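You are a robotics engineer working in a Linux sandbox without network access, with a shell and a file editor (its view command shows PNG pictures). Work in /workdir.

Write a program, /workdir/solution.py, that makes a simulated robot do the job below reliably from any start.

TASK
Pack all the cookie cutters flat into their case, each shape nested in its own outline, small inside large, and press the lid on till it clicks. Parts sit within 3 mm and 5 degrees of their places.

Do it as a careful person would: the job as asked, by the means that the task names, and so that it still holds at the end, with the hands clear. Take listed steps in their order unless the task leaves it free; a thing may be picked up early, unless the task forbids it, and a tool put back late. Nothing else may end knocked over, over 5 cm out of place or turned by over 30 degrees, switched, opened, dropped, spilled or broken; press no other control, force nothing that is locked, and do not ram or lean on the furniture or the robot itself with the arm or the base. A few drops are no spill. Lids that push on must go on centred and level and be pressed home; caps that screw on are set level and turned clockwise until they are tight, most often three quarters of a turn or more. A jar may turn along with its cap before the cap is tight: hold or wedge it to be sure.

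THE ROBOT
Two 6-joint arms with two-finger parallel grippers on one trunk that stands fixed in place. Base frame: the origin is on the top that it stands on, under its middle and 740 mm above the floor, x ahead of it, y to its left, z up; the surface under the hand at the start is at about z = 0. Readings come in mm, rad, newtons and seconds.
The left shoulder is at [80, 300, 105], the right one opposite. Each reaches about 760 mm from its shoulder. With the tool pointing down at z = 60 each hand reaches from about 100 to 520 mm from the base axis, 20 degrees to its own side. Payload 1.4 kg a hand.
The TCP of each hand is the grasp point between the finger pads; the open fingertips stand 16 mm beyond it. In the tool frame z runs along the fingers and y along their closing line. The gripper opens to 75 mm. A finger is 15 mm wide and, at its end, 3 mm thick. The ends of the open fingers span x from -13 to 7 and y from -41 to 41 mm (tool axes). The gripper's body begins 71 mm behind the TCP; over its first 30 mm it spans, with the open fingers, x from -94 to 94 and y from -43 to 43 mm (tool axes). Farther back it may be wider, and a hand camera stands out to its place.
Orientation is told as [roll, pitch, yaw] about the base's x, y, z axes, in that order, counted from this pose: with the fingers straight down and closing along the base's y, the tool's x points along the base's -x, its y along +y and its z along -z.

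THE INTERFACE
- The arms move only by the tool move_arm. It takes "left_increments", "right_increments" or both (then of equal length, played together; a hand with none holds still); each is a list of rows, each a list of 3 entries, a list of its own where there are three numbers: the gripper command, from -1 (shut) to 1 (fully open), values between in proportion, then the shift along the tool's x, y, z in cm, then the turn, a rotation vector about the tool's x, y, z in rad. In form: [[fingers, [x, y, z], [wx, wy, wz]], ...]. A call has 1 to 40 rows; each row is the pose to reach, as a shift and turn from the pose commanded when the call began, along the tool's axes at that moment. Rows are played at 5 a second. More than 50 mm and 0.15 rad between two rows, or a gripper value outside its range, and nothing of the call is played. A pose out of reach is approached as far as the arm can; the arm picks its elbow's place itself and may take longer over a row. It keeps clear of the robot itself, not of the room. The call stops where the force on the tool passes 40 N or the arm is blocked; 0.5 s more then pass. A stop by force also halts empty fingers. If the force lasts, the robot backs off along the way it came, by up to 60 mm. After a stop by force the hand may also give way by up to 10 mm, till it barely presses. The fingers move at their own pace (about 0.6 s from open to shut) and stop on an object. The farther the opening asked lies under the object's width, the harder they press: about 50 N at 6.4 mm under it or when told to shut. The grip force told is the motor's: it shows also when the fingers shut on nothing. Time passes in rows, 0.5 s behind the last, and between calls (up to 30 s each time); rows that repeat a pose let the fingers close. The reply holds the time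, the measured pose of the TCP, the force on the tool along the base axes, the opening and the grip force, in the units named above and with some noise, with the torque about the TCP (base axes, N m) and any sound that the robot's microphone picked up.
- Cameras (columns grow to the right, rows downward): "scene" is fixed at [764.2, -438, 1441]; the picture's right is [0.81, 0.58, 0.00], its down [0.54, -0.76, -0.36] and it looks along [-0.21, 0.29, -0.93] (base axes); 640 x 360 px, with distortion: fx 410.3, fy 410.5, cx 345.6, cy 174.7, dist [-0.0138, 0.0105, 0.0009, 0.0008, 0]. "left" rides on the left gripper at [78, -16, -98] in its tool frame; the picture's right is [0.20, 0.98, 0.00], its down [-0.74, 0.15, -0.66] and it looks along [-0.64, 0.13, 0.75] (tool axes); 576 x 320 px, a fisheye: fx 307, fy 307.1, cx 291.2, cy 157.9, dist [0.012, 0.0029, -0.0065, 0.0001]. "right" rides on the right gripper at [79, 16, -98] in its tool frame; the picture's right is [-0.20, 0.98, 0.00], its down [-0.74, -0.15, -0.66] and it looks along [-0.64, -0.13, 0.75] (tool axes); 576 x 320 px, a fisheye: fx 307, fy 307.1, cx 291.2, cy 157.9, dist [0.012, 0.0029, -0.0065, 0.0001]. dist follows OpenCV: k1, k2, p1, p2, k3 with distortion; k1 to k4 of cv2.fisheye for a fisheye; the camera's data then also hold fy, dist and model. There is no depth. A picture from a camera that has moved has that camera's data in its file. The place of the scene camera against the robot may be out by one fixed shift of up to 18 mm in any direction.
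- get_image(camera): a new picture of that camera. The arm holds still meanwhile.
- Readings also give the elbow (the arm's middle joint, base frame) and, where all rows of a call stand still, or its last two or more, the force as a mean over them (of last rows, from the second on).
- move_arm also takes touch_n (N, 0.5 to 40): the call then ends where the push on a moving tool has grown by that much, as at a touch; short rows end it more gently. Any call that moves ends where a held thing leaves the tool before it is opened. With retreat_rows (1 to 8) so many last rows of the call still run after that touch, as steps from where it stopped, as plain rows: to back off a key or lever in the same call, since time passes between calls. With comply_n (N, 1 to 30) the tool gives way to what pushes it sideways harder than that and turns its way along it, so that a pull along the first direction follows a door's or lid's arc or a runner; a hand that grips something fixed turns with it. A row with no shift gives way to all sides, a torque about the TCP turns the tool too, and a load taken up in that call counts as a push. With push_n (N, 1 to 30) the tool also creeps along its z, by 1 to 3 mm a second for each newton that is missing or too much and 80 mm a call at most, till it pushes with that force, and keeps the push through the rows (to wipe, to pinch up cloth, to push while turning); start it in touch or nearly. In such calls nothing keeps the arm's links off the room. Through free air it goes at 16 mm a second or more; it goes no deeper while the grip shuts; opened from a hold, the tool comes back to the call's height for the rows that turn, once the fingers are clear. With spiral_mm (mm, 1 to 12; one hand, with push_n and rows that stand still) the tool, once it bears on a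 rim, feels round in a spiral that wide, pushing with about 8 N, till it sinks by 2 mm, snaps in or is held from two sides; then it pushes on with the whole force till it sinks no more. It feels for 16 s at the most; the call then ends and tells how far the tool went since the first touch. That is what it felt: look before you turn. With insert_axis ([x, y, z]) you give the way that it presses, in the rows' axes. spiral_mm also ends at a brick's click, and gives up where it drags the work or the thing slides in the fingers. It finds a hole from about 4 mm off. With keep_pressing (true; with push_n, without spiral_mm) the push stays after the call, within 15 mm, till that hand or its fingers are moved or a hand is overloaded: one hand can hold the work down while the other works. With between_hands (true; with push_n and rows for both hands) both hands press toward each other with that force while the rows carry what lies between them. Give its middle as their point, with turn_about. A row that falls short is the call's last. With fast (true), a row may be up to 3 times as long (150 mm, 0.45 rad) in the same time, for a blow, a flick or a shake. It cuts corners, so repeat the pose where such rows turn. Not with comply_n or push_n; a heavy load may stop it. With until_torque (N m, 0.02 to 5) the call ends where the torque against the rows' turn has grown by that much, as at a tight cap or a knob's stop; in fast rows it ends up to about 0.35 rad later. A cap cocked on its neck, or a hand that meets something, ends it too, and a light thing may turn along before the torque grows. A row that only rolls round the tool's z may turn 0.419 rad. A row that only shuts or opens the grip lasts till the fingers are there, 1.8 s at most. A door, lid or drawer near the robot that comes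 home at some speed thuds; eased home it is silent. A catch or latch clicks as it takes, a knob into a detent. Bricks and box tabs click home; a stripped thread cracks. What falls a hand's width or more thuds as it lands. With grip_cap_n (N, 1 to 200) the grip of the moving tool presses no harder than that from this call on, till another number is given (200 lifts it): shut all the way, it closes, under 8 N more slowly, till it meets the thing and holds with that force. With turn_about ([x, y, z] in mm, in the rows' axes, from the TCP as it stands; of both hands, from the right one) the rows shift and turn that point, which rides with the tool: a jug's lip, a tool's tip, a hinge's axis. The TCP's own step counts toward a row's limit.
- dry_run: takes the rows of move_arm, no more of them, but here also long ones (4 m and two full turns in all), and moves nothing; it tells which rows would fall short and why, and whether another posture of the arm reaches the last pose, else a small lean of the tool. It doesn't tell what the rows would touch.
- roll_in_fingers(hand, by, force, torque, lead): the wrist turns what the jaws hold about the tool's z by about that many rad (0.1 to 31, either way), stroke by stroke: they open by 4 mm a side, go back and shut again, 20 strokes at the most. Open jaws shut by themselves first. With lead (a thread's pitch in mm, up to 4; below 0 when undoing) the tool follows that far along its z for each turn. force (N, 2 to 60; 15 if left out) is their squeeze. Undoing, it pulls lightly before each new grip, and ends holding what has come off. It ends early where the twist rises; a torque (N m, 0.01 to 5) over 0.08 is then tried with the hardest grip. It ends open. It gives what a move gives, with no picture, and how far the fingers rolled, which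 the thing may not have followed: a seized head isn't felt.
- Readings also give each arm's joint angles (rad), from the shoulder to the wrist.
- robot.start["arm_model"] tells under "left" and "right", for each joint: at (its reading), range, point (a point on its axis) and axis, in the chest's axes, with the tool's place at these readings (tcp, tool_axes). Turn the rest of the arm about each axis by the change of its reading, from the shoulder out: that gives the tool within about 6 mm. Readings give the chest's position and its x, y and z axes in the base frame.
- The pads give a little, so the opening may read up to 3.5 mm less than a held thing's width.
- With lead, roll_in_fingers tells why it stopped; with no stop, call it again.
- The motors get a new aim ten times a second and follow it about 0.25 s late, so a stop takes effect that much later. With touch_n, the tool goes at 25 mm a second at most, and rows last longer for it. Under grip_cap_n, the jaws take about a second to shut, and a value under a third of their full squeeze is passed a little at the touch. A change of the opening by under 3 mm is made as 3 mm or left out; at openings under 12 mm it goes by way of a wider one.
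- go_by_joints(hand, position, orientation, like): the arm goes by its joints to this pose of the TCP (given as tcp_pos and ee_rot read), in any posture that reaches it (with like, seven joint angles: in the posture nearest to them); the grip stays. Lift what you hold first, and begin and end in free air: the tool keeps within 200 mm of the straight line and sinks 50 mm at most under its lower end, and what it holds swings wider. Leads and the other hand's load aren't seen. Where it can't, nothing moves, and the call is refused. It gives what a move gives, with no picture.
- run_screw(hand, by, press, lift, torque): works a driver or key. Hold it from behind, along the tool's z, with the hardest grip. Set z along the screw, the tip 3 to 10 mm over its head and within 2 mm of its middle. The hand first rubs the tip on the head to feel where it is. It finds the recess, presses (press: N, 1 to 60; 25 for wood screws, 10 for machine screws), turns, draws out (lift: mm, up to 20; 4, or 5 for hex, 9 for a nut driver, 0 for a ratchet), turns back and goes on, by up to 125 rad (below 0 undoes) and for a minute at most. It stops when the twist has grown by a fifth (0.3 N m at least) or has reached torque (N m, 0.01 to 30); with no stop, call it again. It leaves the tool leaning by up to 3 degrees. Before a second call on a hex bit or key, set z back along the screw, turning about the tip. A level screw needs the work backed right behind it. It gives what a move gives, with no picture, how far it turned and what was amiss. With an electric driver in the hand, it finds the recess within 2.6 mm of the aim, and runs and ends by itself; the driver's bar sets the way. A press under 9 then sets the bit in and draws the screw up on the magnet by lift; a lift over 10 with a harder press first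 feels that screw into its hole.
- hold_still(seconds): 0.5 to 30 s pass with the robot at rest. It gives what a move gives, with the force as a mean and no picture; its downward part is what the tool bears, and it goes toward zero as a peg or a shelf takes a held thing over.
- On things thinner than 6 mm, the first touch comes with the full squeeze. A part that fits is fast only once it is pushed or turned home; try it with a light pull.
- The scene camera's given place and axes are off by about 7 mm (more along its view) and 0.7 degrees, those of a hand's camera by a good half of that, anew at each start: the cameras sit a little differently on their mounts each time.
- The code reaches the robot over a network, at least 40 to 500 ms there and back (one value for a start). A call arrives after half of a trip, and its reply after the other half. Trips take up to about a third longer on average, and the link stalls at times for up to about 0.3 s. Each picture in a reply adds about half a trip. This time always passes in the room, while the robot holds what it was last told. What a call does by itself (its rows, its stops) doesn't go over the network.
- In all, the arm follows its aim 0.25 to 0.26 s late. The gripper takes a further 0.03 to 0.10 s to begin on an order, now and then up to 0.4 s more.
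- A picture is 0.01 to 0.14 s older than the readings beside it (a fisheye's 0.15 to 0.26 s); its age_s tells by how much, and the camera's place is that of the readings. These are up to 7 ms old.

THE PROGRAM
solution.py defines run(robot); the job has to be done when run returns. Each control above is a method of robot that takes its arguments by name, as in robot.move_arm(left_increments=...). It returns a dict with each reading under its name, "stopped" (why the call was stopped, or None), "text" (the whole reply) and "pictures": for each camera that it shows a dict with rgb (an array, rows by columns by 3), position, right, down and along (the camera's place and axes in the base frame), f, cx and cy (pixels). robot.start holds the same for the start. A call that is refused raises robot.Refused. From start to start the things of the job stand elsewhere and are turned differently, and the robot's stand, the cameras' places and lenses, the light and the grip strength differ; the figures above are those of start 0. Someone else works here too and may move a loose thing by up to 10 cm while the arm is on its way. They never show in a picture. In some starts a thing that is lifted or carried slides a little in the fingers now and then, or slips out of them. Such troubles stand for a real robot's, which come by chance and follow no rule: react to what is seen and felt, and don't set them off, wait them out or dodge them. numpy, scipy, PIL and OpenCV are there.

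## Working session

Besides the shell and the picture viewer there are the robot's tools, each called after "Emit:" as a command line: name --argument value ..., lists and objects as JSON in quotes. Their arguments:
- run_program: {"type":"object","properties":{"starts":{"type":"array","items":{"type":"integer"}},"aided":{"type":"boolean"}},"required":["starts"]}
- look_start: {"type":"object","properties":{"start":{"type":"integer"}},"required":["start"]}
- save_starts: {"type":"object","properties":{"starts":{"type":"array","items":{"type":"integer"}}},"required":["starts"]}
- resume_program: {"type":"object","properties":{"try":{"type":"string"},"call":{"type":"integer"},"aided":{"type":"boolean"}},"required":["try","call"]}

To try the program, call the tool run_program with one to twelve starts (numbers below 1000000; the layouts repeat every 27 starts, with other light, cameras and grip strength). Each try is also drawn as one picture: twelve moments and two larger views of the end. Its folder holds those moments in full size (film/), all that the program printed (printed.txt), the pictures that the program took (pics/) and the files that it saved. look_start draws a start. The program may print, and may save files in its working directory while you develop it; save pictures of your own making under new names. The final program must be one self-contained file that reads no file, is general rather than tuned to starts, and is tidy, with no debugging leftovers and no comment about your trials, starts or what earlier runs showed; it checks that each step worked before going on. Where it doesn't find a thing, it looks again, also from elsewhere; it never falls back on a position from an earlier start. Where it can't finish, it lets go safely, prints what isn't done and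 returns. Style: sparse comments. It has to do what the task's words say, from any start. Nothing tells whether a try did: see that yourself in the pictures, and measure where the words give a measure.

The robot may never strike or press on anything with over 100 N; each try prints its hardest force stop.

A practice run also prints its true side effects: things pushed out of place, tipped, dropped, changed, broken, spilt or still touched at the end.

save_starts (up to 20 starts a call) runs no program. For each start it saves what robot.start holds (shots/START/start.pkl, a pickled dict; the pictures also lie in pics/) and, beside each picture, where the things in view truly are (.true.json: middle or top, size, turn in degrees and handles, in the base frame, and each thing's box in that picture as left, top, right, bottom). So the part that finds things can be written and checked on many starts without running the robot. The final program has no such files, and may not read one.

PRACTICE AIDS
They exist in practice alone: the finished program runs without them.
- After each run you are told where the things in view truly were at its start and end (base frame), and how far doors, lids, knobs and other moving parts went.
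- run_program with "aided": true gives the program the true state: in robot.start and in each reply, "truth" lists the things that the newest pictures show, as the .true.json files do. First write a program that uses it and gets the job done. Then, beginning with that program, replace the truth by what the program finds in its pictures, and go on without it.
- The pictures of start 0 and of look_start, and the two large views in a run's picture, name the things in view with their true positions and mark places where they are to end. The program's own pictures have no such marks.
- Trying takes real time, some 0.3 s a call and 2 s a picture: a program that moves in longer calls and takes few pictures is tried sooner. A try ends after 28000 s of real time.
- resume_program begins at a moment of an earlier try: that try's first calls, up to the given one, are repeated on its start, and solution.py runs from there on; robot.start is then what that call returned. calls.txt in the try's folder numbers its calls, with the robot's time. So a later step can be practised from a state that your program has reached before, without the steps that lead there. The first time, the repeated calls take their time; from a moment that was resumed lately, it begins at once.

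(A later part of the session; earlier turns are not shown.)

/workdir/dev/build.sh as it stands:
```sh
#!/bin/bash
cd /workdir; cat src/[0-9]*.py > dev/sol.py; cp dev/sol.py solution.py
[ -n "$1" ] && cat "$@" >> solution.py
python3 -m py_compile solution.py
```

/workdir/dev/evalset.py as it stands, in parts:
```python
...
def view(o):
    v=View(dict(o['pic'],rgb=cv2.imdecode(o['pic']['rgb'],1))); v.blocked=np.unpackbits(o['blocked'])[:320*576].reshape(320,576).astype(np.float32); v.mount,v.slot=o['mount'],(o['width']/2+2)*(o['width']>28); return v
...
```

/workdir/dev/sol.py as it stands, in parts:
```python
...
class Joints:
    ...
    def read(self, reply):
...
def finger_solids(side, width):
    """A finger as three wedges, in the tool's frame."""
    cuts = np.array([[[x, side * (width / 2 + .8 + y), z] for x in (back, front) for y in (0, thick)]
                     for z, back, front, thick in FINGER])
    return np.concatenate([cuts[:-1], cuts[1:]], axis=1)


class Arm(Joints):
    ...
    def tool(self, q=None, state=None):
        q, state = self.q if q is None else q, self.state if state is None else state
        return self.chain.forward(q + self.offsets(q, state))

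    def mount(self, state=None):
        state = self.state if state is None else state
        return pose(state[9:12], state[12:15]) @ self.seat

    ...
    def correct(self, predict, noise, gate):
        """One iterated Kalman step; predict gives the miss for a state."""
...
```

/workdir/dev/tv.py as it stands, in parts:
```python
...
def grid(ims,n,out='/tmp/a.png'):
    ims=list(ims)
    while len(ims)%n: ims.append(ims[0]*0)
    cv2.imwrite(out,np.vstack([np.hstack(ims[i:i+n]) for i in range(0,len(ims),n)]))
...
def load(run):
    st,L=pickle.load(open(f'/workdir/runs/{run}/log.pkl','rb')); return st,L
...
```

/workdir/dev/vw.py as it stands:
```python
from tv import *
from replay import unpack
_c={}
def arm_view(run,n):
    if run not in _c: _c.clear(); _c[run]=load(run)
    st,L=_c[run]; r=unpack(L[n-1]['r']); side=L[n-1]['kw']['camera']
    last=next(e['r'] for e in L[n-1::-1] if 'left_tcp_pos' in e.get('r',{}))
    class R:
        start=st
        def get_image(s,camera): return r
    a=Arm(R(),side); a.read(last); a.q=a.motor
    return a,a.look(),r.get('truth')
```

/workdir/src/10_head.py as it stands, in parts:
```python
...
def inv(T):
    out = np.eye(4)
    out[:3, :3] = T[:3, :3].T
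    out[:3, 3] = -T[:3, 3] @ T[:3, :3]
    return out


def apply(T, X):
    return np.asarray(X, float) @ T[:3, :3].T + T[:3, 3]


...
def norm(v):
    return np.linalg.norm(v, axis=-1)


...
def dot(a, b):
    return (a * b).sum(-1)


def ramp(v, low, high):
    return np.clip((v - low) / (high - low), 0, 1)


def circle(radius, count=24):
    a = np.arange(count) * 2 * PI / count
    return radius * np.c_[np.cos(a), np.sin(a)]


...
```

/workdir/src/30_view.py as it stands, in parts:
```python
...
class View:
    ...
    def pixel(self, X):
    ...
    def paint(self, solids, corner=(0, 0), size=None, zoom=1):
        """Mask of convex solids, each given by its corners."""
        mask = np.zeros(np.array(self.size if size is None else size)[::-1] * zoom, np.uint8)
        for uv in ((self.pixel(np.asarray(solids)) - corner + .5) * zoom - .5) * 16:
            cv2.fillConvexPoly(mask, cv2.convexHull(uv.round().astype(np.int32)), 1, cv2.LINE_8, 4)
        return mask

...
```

```bash
cd /workdir/dev && ./build.sh && cat tv.py | head -60 && cat > t50.py <<'E'
from vw import *
import sys
def tips(a,view):
    out=[]
    for side in (-1,1):
        solids=finger_solids(side,a.width); tip=view.pixel(apply(inv(a.mount()),solids[0,:4].mean(0)))
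        u,v=(tip-[20,16]).astype(int)
        shape=view.paint(apply(inv(a.mount()),solids),(u,v),(40,44),8).astype(np.float32)
        shape=cv2.GaussianBlur(cv2.resize(shape,(40,44),interpolation=cv2.INTER_AREA),(0,0),.8)
        window=view.rgb[v-22:v+66,u-22:u+62].max(2)
        score=cv2.matchTemplate(-np.minimum(window,np.percentile(window,45)),shape,cv2.TM_CCOEFF_NORMED)
        _,best,_,at=cv2.minMaxLoc(cv2.resize(score,None,fx=10,fy=10,interpolation=cv2.INTER_CUBIC))
        out+=[best,*((np.array(at)+.5)/10-22.5)]
    return out
for run in sys.argv[1:]:
    st,L=load(run); k=0
    print(run)
    for n,e in enumerate(L,1):
        if e['call']=='get_image' and e['kw']['camera']!='scene':
            a,v,_=arm_view(run,n)
            print(n,a.side,a.width,np.round(tips(a,v),2).tolist()); k+=1
            if k>9: break
E
python3 t50.py 027_start37 027_start38 027_start76 027_start49
```

```text
from sol import *
import pickle
np.set_printoptions(precision=2,suppress=True,linewidth=200)
def pics(run):
    st,log=pickle.load(open(f'/workdir/runs/{run}/log.pkl','rb'))
    return st,[e for e in log if 'pic' in e]
def finger_mask(P):
    im=np.array([p['pic']['rgb'] for p in P]).astype(float); m=(np.percentile(im.max(3),85,axis=0)<85)&(np.median(im.max(3)-im.min(3),axis=0)<16)
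    return cv2.dilate(m.astype(np.uint8),np.ones((9,9),np.uint8)).astype(np.float32)
def canvas(v,sc=3): return cv2.resize(v.rgb[...,::-1].clip(0,255).astype(np.uint8),None,fx=sc,fy=sc,interpolation=cv2.INTER_CUBIC)
def dots(im,uv,col,sc=3,r=14):
    for p in uv: cv2.circle(im,tuple(int(x) for x in((p+.5)*sc*16-8)),r,col,-1,cv2.LINE_AA,4)
    return im
def draw(v,body,T,others=(),sc=3,im=None,reach=2):
    if im is None: im=canvas(v,sc)
    dots(im,v.samples(body,T,others)[1],(255,255,0),sc); 
    if reach: dots(im,v.edges(body,T,reach,others)[1],(255,0,255),sc,10)
    return im
def crop(im,c,h,sc=3):
    u=(np.array(c)*sc).astype(int); im=cv2.copyMakeBorder(im,2000,2000,2000,2000,0); return im[u[1]+2000-h:u[1]+2000+h,u[0]+2000-h:u[0]+2000+h].copy()
def grid(ims,n,out='/tmp/a.png'):
    ims=list(ims)
    while len(ims)%n: ims.append(ims[0]*0)
    cv2.imwrite(out,np.vstack([np.hstack(ims[i:i+n]) for i in range(0,len(ims),n)]))
def true_pose(t): return flat(*t['centre'][:2],np.radians(t['yaw']))
def load(run):
    st,L=pickle.load(open(f'/workdir/runs/{run}/log.pkl','rb')); return st,L
def shots(L,tag=None):
    last=None; out=[]
    for e in L:
        if e['call']=='get_image':
            if tag is None or e['tag'].startswith(tag): out.append(dict(pic=e['r']['pictures'][e['kw']['camera']],cam=e['kw']['camera'],last=last,tag=e['tag'],truth=e['r'].get('truth')))
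        elif 'right_tcp_pos' in e['r']: last=e['r']
    return out
class Dummy:
    def __init__(s,st): s.start=st
027_start37
11 right 74.9 [0.83, -8.45, -5.35, 0.82, -9.65, -2.25]
15 right 74.9 [0.87, -7.55, -4.65, 0.81, -11.45, -14.75]
20 right 74.9 [0.98, -8.55, -4.25, 0.8, -12.55, -2.75]
22 right 74.9 [0.98, -8.55, -4.25, 0.8, -12.55, -2.75]
23 right 74.9 [0.98, -8.55, -4.25, 0.8, -13.05, -3.45]
24 right 74.9 [0.98, -8.55, -4.25, 0.8, -13.05, -3.45]
29 right 74.9 [0.99, -8.65, -5.15, 0.95, -11.65, -3.65]
33 right 22.4 [0.81, -11.45, 1.35, 0.97, -12.65, -2.35]
35 right 22.4 [0.86, -9.35, -3.45, 0.78, -10.65, 2.55]
46 right 0.0 [0.93, -5.85, -9.15, 0.75, -16.65, -12.55]
027_start38
11 right 74.9 [0.92, -0.85, -6.15, 0.89, 11.35, -9.55]
15 right 74.9 [0.96, -0.15, -6.15, 0.89, 11.45, -11.35]
20 right 74.9 [0.96, -1.85, -5.55, 0.78, 8.75, -9.55]
22 right 74.9 [0.96, -1.65, -5.55, 0.78, 8.85, -9.55]
23 right 74.9 [0.96, -1.65, -5.55, 0.79, 8.85, -9.55]
24 right 74.9 [0.96, -1.65, -5.55, 0.79, 8.85, -9.55]
29 right 74.9 [1.0, -1.35, -7.05, 0.88, 10.55, -10.55]
33 right 74.9 [0.99, -1.75, -6.45, 0.91, 10.25, -9.45]
37 right 19.2 [0.99, 6.05, -7.65, 0.67, 14.45, 2.35]
39 right 19.2 [0.92, 6.15, -5.85, 0.82, 10.55, -8.45]
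027_start76
11 left 75.0 [0.98, -0.05, 14.75, 0.89, -5.25, 16.35]
15 left 75.0 [0.86, -1.45, 14.35, 0.89, -7.55, 14.05]
20 left 75.0 [0.91, -0.65, 13.25, 0.94, -5.65, 11.85]
25 left 75.0 [0.99, -0.15, 15.45, 0.87, -6.35, 13.55]
30 left 23.5 [0.98, -3.65, 11.75, 0.98, -6.55, 13.15]
32 left 23.5 [0.93, -4.55, 12.35, 0.9, -6.45, 12.65]
42 left 1.5 [0.58, -3.75, 6.45, 0.78, -17.65, 8.35]
47 left 1.5 [0.51, 7.35, 15.45, 0.65, -15.55, 9.45]
027_start49
11 left 75.0 [0.92, 5.55, 10.45, 0.89, -8.05, 12.45]
15 left 75.0 [0.79, 2.35, 11.55, 0.79, -8.45, 9.35]
20 left 75.0 [0.87, 3.25, 14.35, 0.9, -5.55, 12.55]
25 left 75.0 [0.94, 2.45, 13.45, 0.96, -8.45, 9.35]
30 left 23.2 [0.98, -0.55, 9.15, 0.99, -5.35, 9.45]
35 left 74.8 [0.95, 2.45, 13.35, 0.99, -8.15, 9.45]
39 left 21.4 [0.98, -1.55, 9.35, 0.98, -5.65, 9.55]
43 left 21.4 [0.97, -1.55, 10.45, 0.96, -5.55, 10.35]
45 left 21.4 [0.84, -2.55, 15.45, 0.86, -4.55, 12.35]
53 left 4.5 [0.46, 17.35, 18.65, 0.62, -19.75, 0.75]
```

```bash
cd /workdir/dev && cat > t51.py <<'E'
from vw import *
ims=[]
for run,ns in (('027_start37',(11,20,29,33)),('027_start38',(11,20,29,37)),('027_start76',(11,20,25,30))):
    for n in ns:
        a,v,_=arm_view(run,n)
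        im=np.clip(v.rgb[150:320,130:450,::-1]*1.6,0,255).astype(np.uint8)
        im=cv2.resize(im,None,fx=1.5,fy=1.5,interpolation=cv2.INTER_CUBIC)
        for side in (-1,1):
            for s in finger_solids(side,a.width):
                for p in v.pixel(apply(inv(a.mount()),s)):
                    cv2.circle(im,tuple(int(x) for x in (p-[130,150])*1.5),2,(0,255,0),-1)
        ims.append(im)
grid(ims,4)
E
python3 t51.py
```

```text
(no output)
```

View /tmp/a.png

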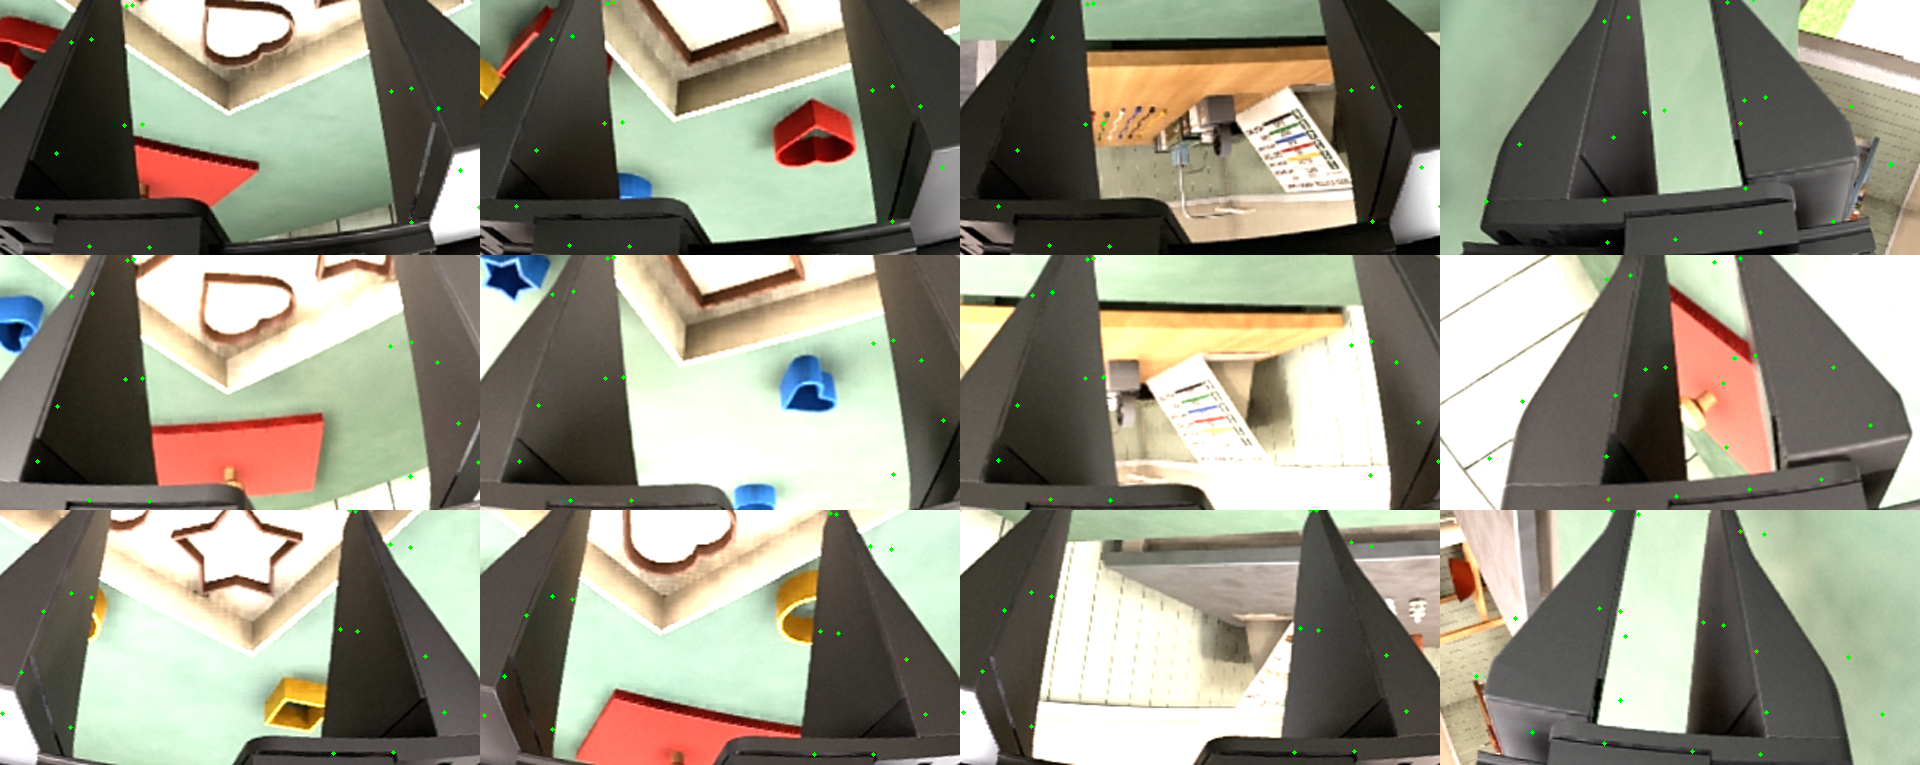

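```bash
cd /workdir/dev && cat > t51.py <<'E'
from vw import *
ims=[]
for run,ns in (('027_start37',(11,15,20,29)),('027_start38',(11,15,20,29)),('027_start76',(11,15,20,25)),('027_start49',(11,15,20,25))):
    M=None
    for n in ns+(0,):
        if n: a,v,_=arm_view(run,n); rgb=v.rgb; M=rgb if M is None else np.maximum(M,rgb)
        else: rgb=M
        for side in (-1,1):
            solids=finger_solids(side,a.width); tip=v.pixel(apply(inv(a.mount()),solids[0,:4].mean(0))).astype(int)
            im=np.clip(rgb[tip[1]-25:tip[1]+55,tip[0]-32:tip[0]+32,::-1],0,255).astype(np.uint8)
            ims.append(cv2.resize(im,None,fx=3,fy=3,interpolation=cv2.INTER_CUBIC))
grid(ims,10)
E
python3 t51.py
```

```text
(no output)
```

View /tmp/a.png

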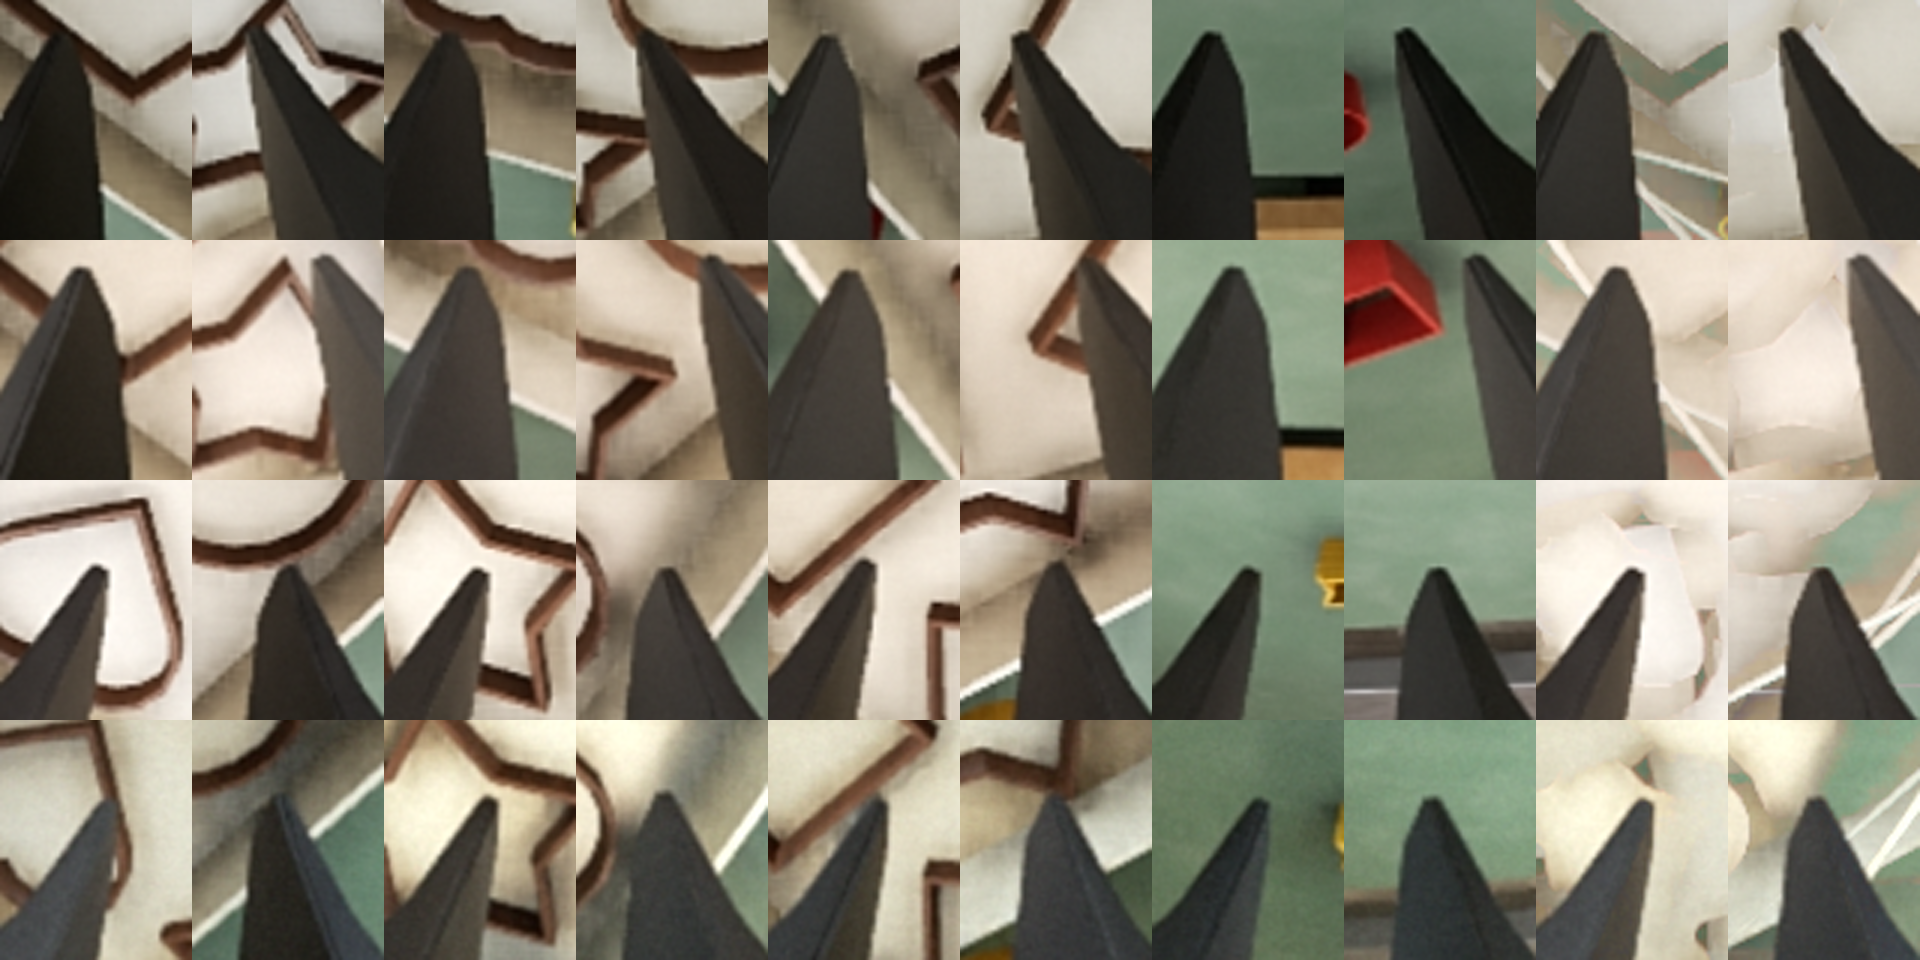

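```bash
cd /workdir/dev && cat > t52.py <<'E'
from vw import *
import sys
def tips(a,view,light):
    out=[];T=[];S=[]
    for side in (-1,1):
        solids=finger_solids(side,a.width); T.append(solids[0,:4].mean(0)); tip=view.pixel(apply(inv(a.mount()),T[-1]))
        u,v=(tip-[20,16]).astype(int)
        shape=view.paint(apply(inv(a.mount()),solids),(u,v),(40,44),8).astype(np.float32)
        shape=cv2.GaussianBlur(cv2.resize(shape,(40,44),interpolation=cv2.INTER_AREA),(0,0),.8)
        window=light[v-26:v+70,u-26:u+66]
        level=cv2.threshold(np.uint8(window),0,1,cv2.THRESH_OTSU)[0]
        dark=np.float32(ramp(-window,-level-25,-level+25))
        score=cv2.matchTemplate(dark,shape,cv2.TM_CCOEFF_NORMED)
        _,best,_,at=cv2.minMaxLoc(cv2.resize(score,None,fx=10,fy=10,interpolation=cv2.INTER_CUBIC))
        d=(np.array(at)+.5)/10-26.5
        out+=[best,*d]; S.append(tip+d)
    return out,T,S
for run in sys.argv[1:]:
    st,L=load(run); k=0; M=None; state=None
    print(run)
    for n,e in enumerate(L,1):
        if e['call']=='get_image' and e['kw']['camera']!='scene':
            a,v,_=arm_view(run,n)
            if a.width>74 and k<4:
                M=v.rgb.max(2) if M is None else np.maximum(M,v.rgb.max(2))
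                o,T,S=tips(a,v,M)
                ok=a.correct(lambda s:(v.pixel(apply(inv(a.mount(s)),T))-S).ravel(),lambda J:np.eye(4)*.36,5)
                state=a.state
                print(n,a.side,a.width,np.round(o,2).tolist(),ok,a.state[9:12]); k+=1
            elif state is not None and n<70:
                a.state=state; o,T,S=tips(a,v,v.rgb.max(2))
                if max(o[0],o[3])>.97: print('    ',n,a.width,np.round(o,2).tolist())
E
python3 t52.py 027_start37 027_start38 027_start76 027_start49 027_start30 027_start44
```

```text
027_start37
11 right 74.9 [0.68, -7.65, -9.25, 0.8, -10.75, -3.35] True [-1.43  4.5  -4.14]
15 right 74.9 [0.82, -6.85, -7.55, 0.96, -10.35, -6.35] True [-1.82  3.95 -4.19]
20 right 74.9 [0.92, -8.55, -4.75, 0.99, -12.65, -3.65] True [-0.8   5.14 -3.65]
22 right 74.9 [0.92, -8.55, -4.75, 0.99, -12.65, -3.65] True [-0.8   5.14 -3.65]
     29 74.9 [0.99, 0.05, -0.45, 0.92, 0.45, -1.45]
     53 74.6 [0.91, -0.45, -1.15, 0.98, -0.45, -1.55]
     57 74.6 [0.89, -0.55, -1.25, 0.99, -0.65, -1.35]
     61 74.6 [0.92, -0.15, -1.65, 0.98, -0.15, -2.45]
027_start38
11 right 74.9 [0.84, -1.25, -8.15, 0.82, 10.35, -10.55] True [-8.11 -3.67  5.01]
15 right 74.9 [0.99, 0.25, -7.35, 0.95, 11.05, -11.55] True [-7.77 -4.26  4.67]
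20 right 74.9 [0.99, -1.45, -6.25, 0.97, 8.45, -10.35] True [-7.22 -3.06  4.47]
22 right 74.9 [0.99, -1.35, -6.25, 0.97, 8.55, -10.35] True [-7.2  -3.11  4.47]
     29 74.9 [0.99, 0.35, 0.55, 0.86, 1.65, 1.35]
     33 74.9 [0.99, -0.35, 1.35, 0.9, 1.15, 2.45]
     37 19.2 [0.99, 4.35, 0.85, 0.68, 9.35, 19.65]
027_start76
11 left 75.0 [0.97, 0.15, 14.55, 0.71, 20.65, -26.35] False [0. 0. 0.]
15 left 75.0 [0.98, -1.55, 14.85, 0.79, -7.85, 11.55] True [ 8.76  0.63 -0.93]
20 left 75.0 [0.99, -0.35, 12.65, 0.97, -5.65, 10.75] True [ 7.42  0.06 -0.47]
25 left 75.0 [0.99, -0.25, 15.75, 0.98, -6.25, 13.45] True [ 8.86 -0.12 -0.14]
     30 23.5 [0.94, -1.35, -4.45, 0.99, -1.55, -3.55]
027_start49
11 left 75.0 [0.89, 6.45, 9.45, 0.64, -7.45, 14.55] False [0. 0. 0.]
15 left 75.0 [0.98, 3.15, 11.45, 0.7, -26.35, 4.35] False [0. 0. 0.]
20 left 75.0 [0.98, 4.65, 12.65, 0.77, -6.65, 9.35] True [10.27 -1.45 -5.13]
25 left 75.0 [0.98, 3.15, 12.65, 0.97, -8.35, 8.75] True [10.5  -0.69 -5.5 ]
     30 23.2 [0.95, 0.55, -4.65, 0.99, -0.05, -3.25]
     35 74.8 [0.92, -0.45, -1.35, 0.99, 0.35, -1.45]
027_start30
11 right 74.9 [0.66, -2.55, -10.35, 0.74, -0.65, -10.45] True [-4.78 -0.19 -1.6 ]
15 right 74.9 [0.82, -4.35, -7.75, 0.96, -3.25, -9.55] True [-4.19  0.95 -1.33]
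20 right 74.9 [0.96, -4.25, -12.25, 0.98, -2.35, -13.55] True [-5.99  0.34 -2.09]
22 right 74.9 [0.97, -4.25, -12.15, 0.98, -2.35, -13.45] True [-5.96  0.35 -2.06]
     29 74.9 [0.99, 0.75, 1.65, 0.97, 1.25, 1.65]
     38 23.1 [0.98, 2.15, 4.65, 0.95, -0.35, 2.35]
     40 23.1 [0.99, 2.55, 5.65, 0.56, -0.45, -1.55]
     59 74.9 [0.99, 1.45, 1.45, 0.98, 1.45, 0.75]
     63 74.9 [0.99, 1.55, 1.65, 0.98, 1.45, 1.45]
     67 74.9 [0.99, 1.45, 1.65, 0.98, 1.35, 1.55]
027_start44
11 right 75.0 [0.58, -6.55, -21.15, 0.73, -4.55, 2.45] False [0. 0. 0.]
15 right 75.0 [0.8, 3.55, -1.65, 0.94, -3.65, 0.65] True [ 3.59  0.68 -5.49]
20 right 75.0 [0.86, 4.55, -0.35, 0.95, -4.55, 1.75] True [ 4.92  0.9  -6.42]
25 right 75.0 [0.99, 3.25, -1.25, 0.96, -5.35, 0.45] True [ 4.15  1.24 -6.34]
     29 23.8 [0.98, 1.95, -2.35, 0.66, 4.45, 9.55]
     52 23.8 [0.99, 1.85, -1.65, 0.92, 1.65, -2.25]
```

```bash
cd /workdir/dev && cat > t53.py <<'E'
from vw import *
import sys
exec(open('t52.py').read().split('for run')[0])
for run in sys.argv[1:]:
    st,L=load(run); k=0; state=None
    print(run)
    for n,e in enumerate(L,1):
        if e['call']=='get_image' and e['kw']['camera']!='scene':
            a,v,_=arm_view(run,n)
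            if state is not None: a.state=state
            o,T,S=tips(a,v,v.rgb.max(2))
            if state is None:
                if min(o[0],o[3])>.93 and a.width>70:
                    a.correct(lambda s:(v.pixel(apply(inv(a.mount(s)),T))-S).ravel(),lambda J:np.eye(4)*.36,5); state=a.state; print(n,state[9:12])
                continue
            if max(o[0],o[3])>.97 and k<45:
                k+=1
                g=a.tool()[2,:3]
                print(n,a.width,[np.round(o[i:i+3],2).tolist() if o[i]>.95 else None for i in (0,3)],'g',-g,'q',a.q)
E
python3 t53.py 024_start55
```

```text
024_start55
13 [-6.32  0.49 -0.77]
21 75.0 [[0.99, -0.15, -0.35], [0.99, -0.35, -0.85]] g [-0.06  0.04  1.  ] q [ 1.   -0.29  2.25  1.24  0.05 -0.14]
24 55.0 [None, [0.99, -2.25, 0.45]] g [-0.01  0.08  1.  ] q [ 0.91 -0.31  2.36  1.16  0.05  0.79]
26 55.0 [[0.99, -0.65, 1.15], None] g [-0.01  0.08  1.  ] q [ 0.9  -0.25  2.46  1.    0.05  0.76]
46 74.9 [[0.99, -0.75, 1.65], [0.99, -2.35, 1.45]] g [-0.06  0.05  1.  ] q [-0.49  0.39  1.53  1.28  0.05 -0.09]
49 53.4 [[0.99, -0.25, 1.75], [0.99, -1.25, 0.45]] g [-0.07  0.04  1.  ] q [-0.45  0.42  1.61  1.19  0.05 -0.12]
72 74.9 [None, [0.99, -1.75, 3.35]] g [-0.06  0.05  1.  ] q [-0.91  0.52  1.34  1.35  0.06 -0.09]
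75 61.8 [[0.99, -0.85, 1.45], [0.99, -2.45, 0.85]] g [-0.09 -0.02  1.  ] q [-0.77  0.5   1.49  1.23  0.05 -0.8 ]
112 74.9 [[0.99, -0.45, 0.55], None] g [0.18 0.05 0.98] q [ 0.79  0.63  1.18  1.15  0.03 -0.08]
115 53.9 [[0.99, -0.25, 2.15], [0.99, -0.65, 1.55]] g [0.28 0.05 0.96] q [ 0.81  0.82  0.94  1.09 -0.02 -0.25]
146 75.0 [None, [0.99, -2.75, 1.65]] g [-0.07  0.01  1.  ] q [-0.86 -0.4   2.32  1.27  0.06 -0.74]
191 51.0 [[0.98, 0.15, 3.45], [0.99, -1.65, 2.75]] g [-0.36  0.04  0.93] q [-0.95 -0.    2.23  1.29  0.04  0.  ]
203 51.0 [[0.99, -1.45, 1.75], [0.99, -3.25, 0.45]] g [-0.23 -0.02  0.97] q [-0.55 -0.32  2.42  1.23  0.16 -0.84]
229 74.9 [[0.99, 0.35, 0.25], None] g [-0.08 -0.01  1.  ] q [ 0.24  0.38  1.56  1.27  0.05 -0.78]
233 74.9 [[0.99, -0.55, -0.35], [0.99, -1.45, -1.15]] g [-0.05  0.05  1.  ] q [ 0.87  0.47  1.41  1.31  0.05 -0.08]
236 60.0 [[0.99, 0.55, 0.85], None] g [-0.06  0.04  1.  ] q [ 0.9   0.48  1.48  1.23  0.05 -0.15]
238 60.0 [[0.98, 0.55, -0.15], None] g [-0.05  0.04  1.  ] q [ 0.9   0.51  1.57  1.11  0.05 -0.16]
284 75.0 [[0.99, -1.25, 2.35], None] g [-0.07  0.04  1.  ] q [-0.21  0.04  1.97  1.2   0.05 -0.11]
391 75.0 [[0.99, -0.75, 1.25], [0.99, -1.65, 1.25]] g [0.18 0.05 0.98] q [ 0.42  0.57  1.25  1.13  0.04 -0.07]
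394 69.1 [[0.99, 1.65, 1.45], None] g [-0.05  0.01  1.  ] q [ 0.53  0.7   1.13  1.29  0.05 -1.59]
429 75.0 [None, [0.98, 0.45, 0.15]] g [-0.06  0.01  1.  ] q [ 0.61 -0.45  2.36  1.29  0.05 -0.76]
437 60.2 [[0.99, -0.55, 1.45], [0.99, -2.35, 0.55]] g [-0.2   0.06  0.98] q [ 0.42 -0.23  2.34  1.25  0.01  0.23]
466 75.0 [[0.99, -0.45, 1.15], None] g [-0.08 -0.01  1.  ] q [ 0.24  0.37  1.56  1.26  0.05 -0.78]
470 75.0 [[0.97, -1.15, 0.55], None] g [0.43 0.06 0.9 ] q [ 0.25  0.62  1.07  0.99  0.03 -0.07]
473 61.4 [[0.98, -1.95, -0.35], [0.96, -2.35, -0.75]] g [0.57 0.06 0.82] q [ 0.21  0.92  0.85  0.78 -0.21 -0.41]
475 61.4 [[1.0, -0.45, 0.35], [0.96, -1.25, -0.55]] g [0.54 0.04 0.84] q [ 0.22  0.99  0.84  0.76 -0.21 -0.41]
492 61.0 [[0.99, -0.55, 1.65], [0.99, -2.35, 1.35]] g [0.03 0.07 1.  ] q [0.49 0.43 1.57 1.2  0.05 1.23]
531 74.9 [[0.99, -0.35, 3.25], [0.96, -1.35, 3.45]] g [-0.06  0.04  1.  ] q [-1.02  0.08  1.92  1.2   0.05 -0.1 ]
534 74.9 [[0.99, -1.45, 1.25], [0.99, -2.35, 1.25]] g [-0.08 -0.03  1.  ] q [-0.83  0.06  2.05  1.11  0.04 -0.91]
603 73.3 [[0.98, -0.85, 0.55], None] g [-0.07  0.04  1.  ] q [ 0.18  0.06  1.95  1.2   0.05 -0.1 ]
610 73.3 [[0.99, -0.45, 3.25], [0.98, -2.25, 3.35]] g [0.19 0.05 0.98] q [-1.08  0.46  1.42  1.07  0.04 -0.09]
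613 67.2 [[0.99, 1.55, 2.95], [0.99, -0.45, 2.75]] g [0.02 0.07 1.  ] q [-1.12  0.76  1.04  1.38  0.05  0.92]
633 67.8 [[0.99, -0.65, 0.75], [0.99, -1.45, 0.45]] g [-0.04 -0.07  1.  ] q [-1.    0.39  1.64  1.18  0.05 -1.84]
665 74.9 [[0.99, -0.35, 2.55], [0.99, -2.15, 1.55]] g [0.2  0.06 0.98] q [-0.79  0.75  0.94  1.23  0.04 -0.07]
668 65.9 [[0.99, 1.15, 2.35], [0.99, -0.65, 2.85]] g [0.19 0.04 0.98] q [-0.77  0.92  0.74  1.34  0.14  0.61]
702 75.0 [[0.99, -0.55, -0.25], None] g [0.17 0.06 0.98] q [ 1.    0.74  0.98  1.24  0.04 -0.07]
705 72.0 [[0.99, -0.65, 0.45], [0.99, -0.65, 0.35]] g [0.41 0.06 0.91] q [1.05 0.83 0.94 0.98 0.18 0.25]
736 67.8 [[0.99, -0.15, -0.35], [0.99, -0.45, -0.75]] g [ 0.3  -0.05  0.95] q [ 0.1   0.12  1.92  0.95 -0.27 -0.89]
743 74.9 [[0.99, -1.45, 1.75], None] g [-0.06  0.05  1.  ] q [-0.16  0.37  1.57  1.26  0.05 -0.08]
755 74.9 [[0.99, -1.45, 1.55], None] g [-0.07  0.04  1.  ] q [-0.21  0.05  1.98  1.19  0.05 -0.1 ]
758 74.9 [[0.99, -0.85, 1.95], [0.99, -2.35, 1.35]] g [0.19 0.05 0.98] q [-0.17  0.61  1.03  1.3   0.04 -0.08]
761 59.8 [[0.99, -0.45, 0.65], None] g [0.48 0.06 0.88] q [-0.14  0.76  1.06  0.81  0.05 -0.04]
763 59.8 [[0.99, -1.35, 0.65], [0.99, -2.35, -0.35]] g [0.45 0.06 0.89] q [-0.14  0.81  1.08  0.78  0.05 -0.05]
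778 75.0 [[0.99, -1.05, 2.75], [0.99, -2.45, 2.55]] g [0.19 0.05 0.98] q [-0.95  0.13  1.71  1.11  0.04 -0.09]
781 60.0 [[0.99, 0.35, 3.65], [0.99, -1.35, 3.55]] g [-0.08  0.05  1.  ] q [-0.91  0.6   1.27  1.35  0.05 -0.04]
783 60.0 [[0.98, 0.25, 2.25], [0.99, -2.35, 2.45]] g [-0.06  0.05  1.  ] q [-0.9   0.6   1.39  1.2   0.05 -0.04]
```

```bash
cd /workdir/dev && cat > t54.py <<'E'
from vw import *
import sys
exec(open('t52.py').read().split('for run')[0])
def tips2(a,view):
    out=[]
    for side in (-1,1):
        solids=finger_solids(side,a.width); tip=view.pixel(apply(inv(a.mount()),solids[0,:4].mean(0)))
        u,v=(tip-[20,16]).astype(int)
        shape=view.paint(apply(inv(a.mount()),solids),(u,v),(40,44),8).astype(np.float32)
        shape=cv2.GaussianBlur(cv2.resize(shape,(40,44),interpolation=cv2.INTER_AREA),(0,0),.7)
        edge=np.dstack(np.gradient(-shape))
        slope=np.dstack(np.gradient(cv2.GaussianBlur(view.rgb[v-26:v+70,u-26:u+66].max(2),(0,0),.7)))
        slope/=np.sqrt(cv2.dilate(dot(slope,slope),np.ones((5,5)))+9)[...,None]
        score=cv2.matchTemplate(slope,edge,cv2.TM_CCORR)/dot(edge,edge).sum()*norm(edge).max()
        _,best,_,at=cv2.minMaxLoc(cv2.resize(score,None,fx=10,fy=10,interpolation=cv2.INTER_CUBIC))
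        out+=[best,*((np.array(at)+.5)/10-26.5)]
    return out
for run in sys.argv[1:]:
    st,L=load(run); k=0
    print(run)
    for n,e in enumerate(L,1):
        if e['call']=='get_image' and e['kw']['camera']!='scene':
            a,v,_=arm_view(run,n)
            print(n,a.width,np.round(tips(a,v,v.rgb.max(2))[0],2).tolist(),np.round(tips2(a,v),2).tolist()); k+=1
            if k>8: break
E
python3 t54.py 027_start37 027_start38 027_start76 027_start49 027_start30 027_start44
```

```text
027_start37
11 74.9 [0.68, -7.65, -9.25, 0.8, -10.75, -3.35] [0.78, -8.45, -5.45, 0.94, -11.45, -4.65]
15 74.9 [0.64, -7.35, -6.65, 0.78, -12.45, -15.05] [0.95, -7.25, -5.75, 0.71, -10.35, -5.45]
20 74.9 [0.95, -8.45, -4.55, 0.76, -13.45, -3.55] [0.99, -8.55, -4.35, 0.78, -4.35, 7.35]
22 74.9 [0.95, -8.45, -4.55, 0.77, -13.45, -3.55] [0.99, -8.55, -4.35, 0.78, -5.55, 5.65]
23 74.9 [0.95, -8.35, -4.55, 0.77, -13.45, -3.65] [0.99, -8.55, -4.35, 0.78, -4.35, 7.35]
24 74.9 [0.95, -8.45, -4.55, 0.77, -13.45, -3.65] [0.99, -8.55, -4.35, 0.78, -4.35, 7.35]
29 74.9 [0.99, -8.65, -5.25, 0.95, -12.35, -4.55] [1.07, -8.65, -4.85, 1.07, -12.35, -4.55]
33 22.4 [0.7, -8.55, 5.45, 0.96, -13.35, -4.45] [0.75, -9.85, -3.75, 0.92, -13.35, -4.65]
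35 22.4 [0.6, -2.85, -19.35, 0.62, -7.65, 20.35] [0.77, -8.85, -4.25, 0.92, -11.65, -2.45]
027_start38
11 74.9 [0.84, -1.25, -8.15, 0.82, 10.35, -10.55] [0.88, -1.05, -7.25, 0.86, 9.45, -12.35]
15 74.9 [0.72, 1.45, 2.55, 0.76, 10.45, -13.25] [1.06, 0.35, -7.35, 0.83, 11.15, -10.25]
20 74.9 [0.92, -1.25, -6.55, 0.67, 8.05, -9.65] [1.01, -1.45, -6.25, 0.85, 15.55, -2.65]
22 74.9 [0.92, -0.95, -6.55, 0.68, 8.25, -9.65] [1.0, -1.25, -6.15, 0.85, 15.55, -2.65]
23 74.9 [0.92, -1.05, -6.55, 0.68, 8.35, -9.55] [1.0, -1.25, -6.15, 0.85, 15.65, -2.65]
24 74.9 [0.92, -1.05, -6.55, 0.68, 8.35, -9.55] [1.0, -1.25, -6.15, 0.84, 15.55, -2.65]
29 74.9 [0.99, -1.35, -7.15, 0.84, 10.15, -10.35] [1.09, -1.35, -6.95, 0.88, 9.35, -11.95]
33 74.9 [0.99, -1.65, -6.45, 0.89, 9.35, -9.65] [1.1, -1.65, -6.45, 0.92, 8.45, -11.55]
37 19.2 [0.99, 6.05, -8.45, 0.63, 15.25, 6.75] [1.06, 6.05, -8.15, 0.63, 9.35, -10.25]
027_start76
11 75.0 [0.97, 0.15, 14.55, 0.71, 20.65, -26.35] [1.09, 0.35, 14.65, 0.99, -5.45, 13.35]
15 75.0 [0.85, -1.55, 14.55, 0.73, -26.35, 11.45] [0.94, -1.45, 14.85, 1.01, -7.75, 13.35]
20 75.0 [0.85, -0.55, 13.25, 0.85, -6.25, 11.35] [1.1, -0.35, 12.65, 0.98, -5.75, 11.35]
25 75.0 [0.99, 0.35, 14.75, 0.77, -6.45, 12.75] [1.1, 0.05, 15.35, 0.99, -6.25, 13.65]
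30 23.5 [0.96, -3.65, 11.55, 0.99, -6.65, 12.35] [0.96, -4.35, 13.25, 1.06, -6.75, 12.75]
32 23.5 [0.81, -5.35, 13.65, 0.6, -9.35, 26.35] [0.93, -4.55, 11.75, 0.96, -7.15, 11.75]
42 1.5 [0.5, -7.45, 10.55, 0.65, 26.35, -26.35] [0.51, -1.35, 26.35, 0.78, -7.05, 15.45]
47 1.5 [0.41, -7.95, 26.35, 0.57, -20.75, 26.35] [0.51, 11.75, 0.35, 0.88, -3.65, 14.25]
027_start49
11 75.0 [0.89, 6.45, 9.45, 0.64, -7.45, 14.55] [0.78, 1.65, 15.25, 0.77, -7.75, 9.55]
15 75.0 [0.85, 26.35, 23.45, 0.72, -26.35, 8.45] [0.98, 2.75, 11.65, 0.84, -8.25, 8.65]
20 75.0 [0.78, 6.35, -3.65, 0.78, -6.25, 14.05] [1.07, 4.45, 13.15, 0.94, -6.35, 9.45]
25 75.0 [0.96, 2.55, 13.35, 0.95, -8.45, 8.55] [1.09, 2.65, 13.35, 1.03, -8.35, 10.15]
30 23.2 [1.1, 26.35, 1.85, 0.99, -5.45, 9.25] [1.02, -0.65, 9.35, 1.12, -5.55, 9.25]
35 74.8 [0.94, 2.55, 13.55, 0.99, -8.25, 9.05] [1.03, 2.95, 12.55, 1.06, -8.05, 9.45]
39 21.4 [0.97, -1.55, 9.35, 0.96, -5.75, 8.75] [1.01, -1.55, 9.45, 1.06, -6.15, 8.85]
43 21.4 [0.94, -1.65, 10.35, 0.86, -5.65, 9.75] [1.01, -1.45, 9.65, 1.02, -5.85, 9.45]
45 21.4 [0.77, -3.65, 18.15, 0.67, -5.55, 18.55] [0.91, -0.75, 9.45, 0.99, -5.15, 9.65]
027_start30
11 74.9 [0.66, -2.55, -10.35, 0.74, -0.65, -10.45] [0.9, -2.65, -9.45, 0.79, -0.95, -10.55]
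15 74.9 [0.6, 1.25, 26.35, 0.92, -3.85, -11.45] [0.98, -4.45, -7.45, 0.96, -3.55, -9.25]
20 74.9 [0.95, -4.45, -11.75, 0.78, -2.45, -12.25] [1.01, -4.35, -11.55, 0.8, 4.45, -5.45]
22 74.9 [0.95, -4.45, -11.85, 0.78, -2.45, -12.25] [1.01, -4.45, -11.45, 0.82, 4.45, -5.45]
23 74.9 [0.95, -4.45, -11.85, 0.78, -2.45, -12.25] [1.0, -4.35, -11.55, 0.82, 4.45, -5.45]
24 74.9 [0.95, -4.45, -11.85, 0.78, -2.45, -12.25] [1.01, -4.45, -11.55, 0.82, 4.45, -5.45]
29 74.9 [0.99, -3.65, -11.35, 0.97, -1.45, -13.45] [1.08, -3.55, -10.95, 1.0, -1.65, -13.45]
33 23.1 [0.74, -6.35, -8.75, 0.93, -6.55, -13.45] [0.72, -6.35, -12.55, 0.82, -7.55, -16.55]
38 23.1 [0.98, -2.25, -9.35, 0.92, -3.45, -11.65] [0.99, -2.45, -8.65, 0.75, -4.45, -14.45]
027_start44
11 75.0 [0.58, -6.55, -21.15, 0.73, -4.55, 2.45] [0.72, 2.65, 0.25, 0.9, -5.45, 0.75]
15 75.0 [0.66, 2.95, 2.55, 0.83, -4.25, 0.45] [0.92, 3.55, -1.15, 0.9, -4.35, -0.35]
20 75.0 [0.63, 4.75, -1.25, 0.65, -4.75, 2.45] [0.95, 4.75, 0.45, 0.84, -4.35, 2.25]
25 75.0 [0.99, 3.15, -0.55, 0.93, -4.75, 1.15] [1.1, 3.05, -0.55, 1.1, -5.45, 0.35]
29 23.8 [0.98, 2.75, -2.25, 0.67, 2.35, 11.35] [1.02, 2.55, -1.65, 0.79, -1.75, -5.55]
34 23.8 [0.68, 2.75, 7.45, 0.96, -1.55, 0.55] [0.79, 2.35, 2.35, 0.94, -1.55, 0.75]
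37 23.8 [0.6, 6.15, 26.35, 0.66, 3.55, 13.25] [0.79, 2.55, 1.35, 0.91, -1.45, -0.45]
52 23.8 [0.99, 2.65, -1.45, 0.94, -0.65, -1.55] [1.06, 2.55, -1.35, 0.83, -1.35, -3.55]
57 23.8 [0.75, 2.45, 4.65, 0.96, -1.55, 1.25] [0.9, 2.55, 1.55, 0.95, -1.55, 1.35]
```

```bash
cd /workdir/dev && cat > t55.py <<'E'
import json,glob,numpy as np
for s in range(27):
    T={}
    for f in glob.glob(f'/workdir/shots/{s}/**/*.true.json',recursive=True):
        d=json.load(open(f)); d=d if isinstance(d,list) else d.get('things',d)
        for t in d: T[t['name']]=t
    B={'L':np.array([60,300]),'R':np.array([60,-300])}
    c=np.array(T['cookie cutter case']['centre'][:2]); m=min(B,key=lambda k:np.linalg.norm(B[k]-c)); o='L' if m=='R' else 'R'
    out=[]
    for n,t in T.items():
        if 'cutter' in n and 'case' not in n or 'lid' in n:
            p=np.array(t['centre'][:2]); a,b=np.linalg.norm(p-B[m]),np.linalg.norm(p-B[o])
            if a>640: out.append(f"{n.replace(' cookie','').replace(' cutter','')} {a:.0f}/{b:.0f}")
    print(s,m,len([n for n in T if n.endswith('cutter')]),int(np.linalg.norm(B[m]-c)),'; '.join(out))
E
python3 t55.py
```

```text
0 R 13 391 large square 648/874; cutter case lid 767/854
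1 R 13 260 
2 R 13 391 large round 676/1041; cutter case lid 683/884
3 R 13 391 large round 761/1097; small round 697/966; cutter case lid 768/857Traceback (most recent call last):
  File "/workdir/dev/t55.py", line 8, in <module>
    c=np.array(T['cookie cutter case']['centre'][:2]); m=min(B,key=lambda k:np.linalg.norm(B[k]-c)); o='L' if m=='R' else 'R'
               ~^^^^^^^^^^^^^^^^^^^^^^
KeyError: 'cookie cutter case'
```

```bash
cd /workdir/dev && sed -i "s/    B={'L'/    if 'cookie cutter case' not in T: print(s,'case hidden',list(T)[:0]); continue\n    B={'L'/" t55.py && python3 t55.py; cat lay.py | head -30
```

```text
0 R 13 391 large square 648/874; cutter case lid 767/854
1 R 13 260 
2 R 13 391 large round 676/1041; cutter case lid 683/884
3 R 13 391 large round 761/1097; small round 697/966; cutter case lid 768/857
4 case hidden []
5 R 12 353 cutter case lid 694/767
6 R 13 491 large round 756/874; small round 681/924; large square 670/437; cutter case lid 817/771
7 case hidden []
8 R 13 324 small round 697/886; cutter case lid 666/718
9 R 13 369 small round 644/695; cutter case lid 736/885
10 R 13 391 large round 717/1082; cutter case lid 731/931
11 R 13 391 large square 715/1017; cutter case lid 732/862
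12 R 13 391 cutter case lid 752/868
13 R 13 353 cutter case lid 651/780
14 R 13 353 small round 659/598
15 R 13 209 
16 R 13 391 cutter case lid 723/819
17 R 13 391 small round 743/991; cutter case lid 700/1088
18 R 13 349 cutter case lid 677/857
19 R 13 353 cutter case lid 676/761
20 R 13 353 cutter case lid 660/699
21 R 13 391 small heart 721/979; large round 672/1013; small round 733/923; cutter case lid 671/754
22 L 13 324 medium star 757/1025
23 R 13 391 cutter case lid 696/903
24 R 13 209 
25 R 13 353 medium star 644/411; cutter case lid 705/864
26 R 13 353 cutter case lid 758/890
from tv import *
import json,glob
def layout(s):
    T={}
    for f in glob.glob(f'/workdir/shots/{s}/pics/*.true.json'):
        for t in json.load(open(f))['things']: T[t['name']]=t
    return T
def start(s): return pickle.load(open(f'/workdir/shots/{s}/start.pkl','rb'))
if __name__=='__main__':
  st=start(0); c=Chain(st,'right'); print(c.low,c.high); c=Chain(st,'left'); print(c.low,c.high)
  for s in range(27):
    T=layout(s); o=[]
    sg=-1 if s==22 else 1
    for n,t in T.items():
        p=np.array(t['centre'][:2]); r=norm(p-[60,-300*sg]); l=norm(p-[60,300*sg])
        if 'lid' in n or 'case' in n: o.insert(0,f"{n[-4:]} {p} {t['yaw']:.0f} r{r:.0f}")
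        elif n.endswith('cutter') and (r>650 or r<170): o.append(f"{n[:-7]} {p} r{r:.0f} l{l:.0f}")
    print(s,len([n for n in T if n.endswith('cutter')]),[n for n in T if 'cutter' not in n],'; '.join(o))
```

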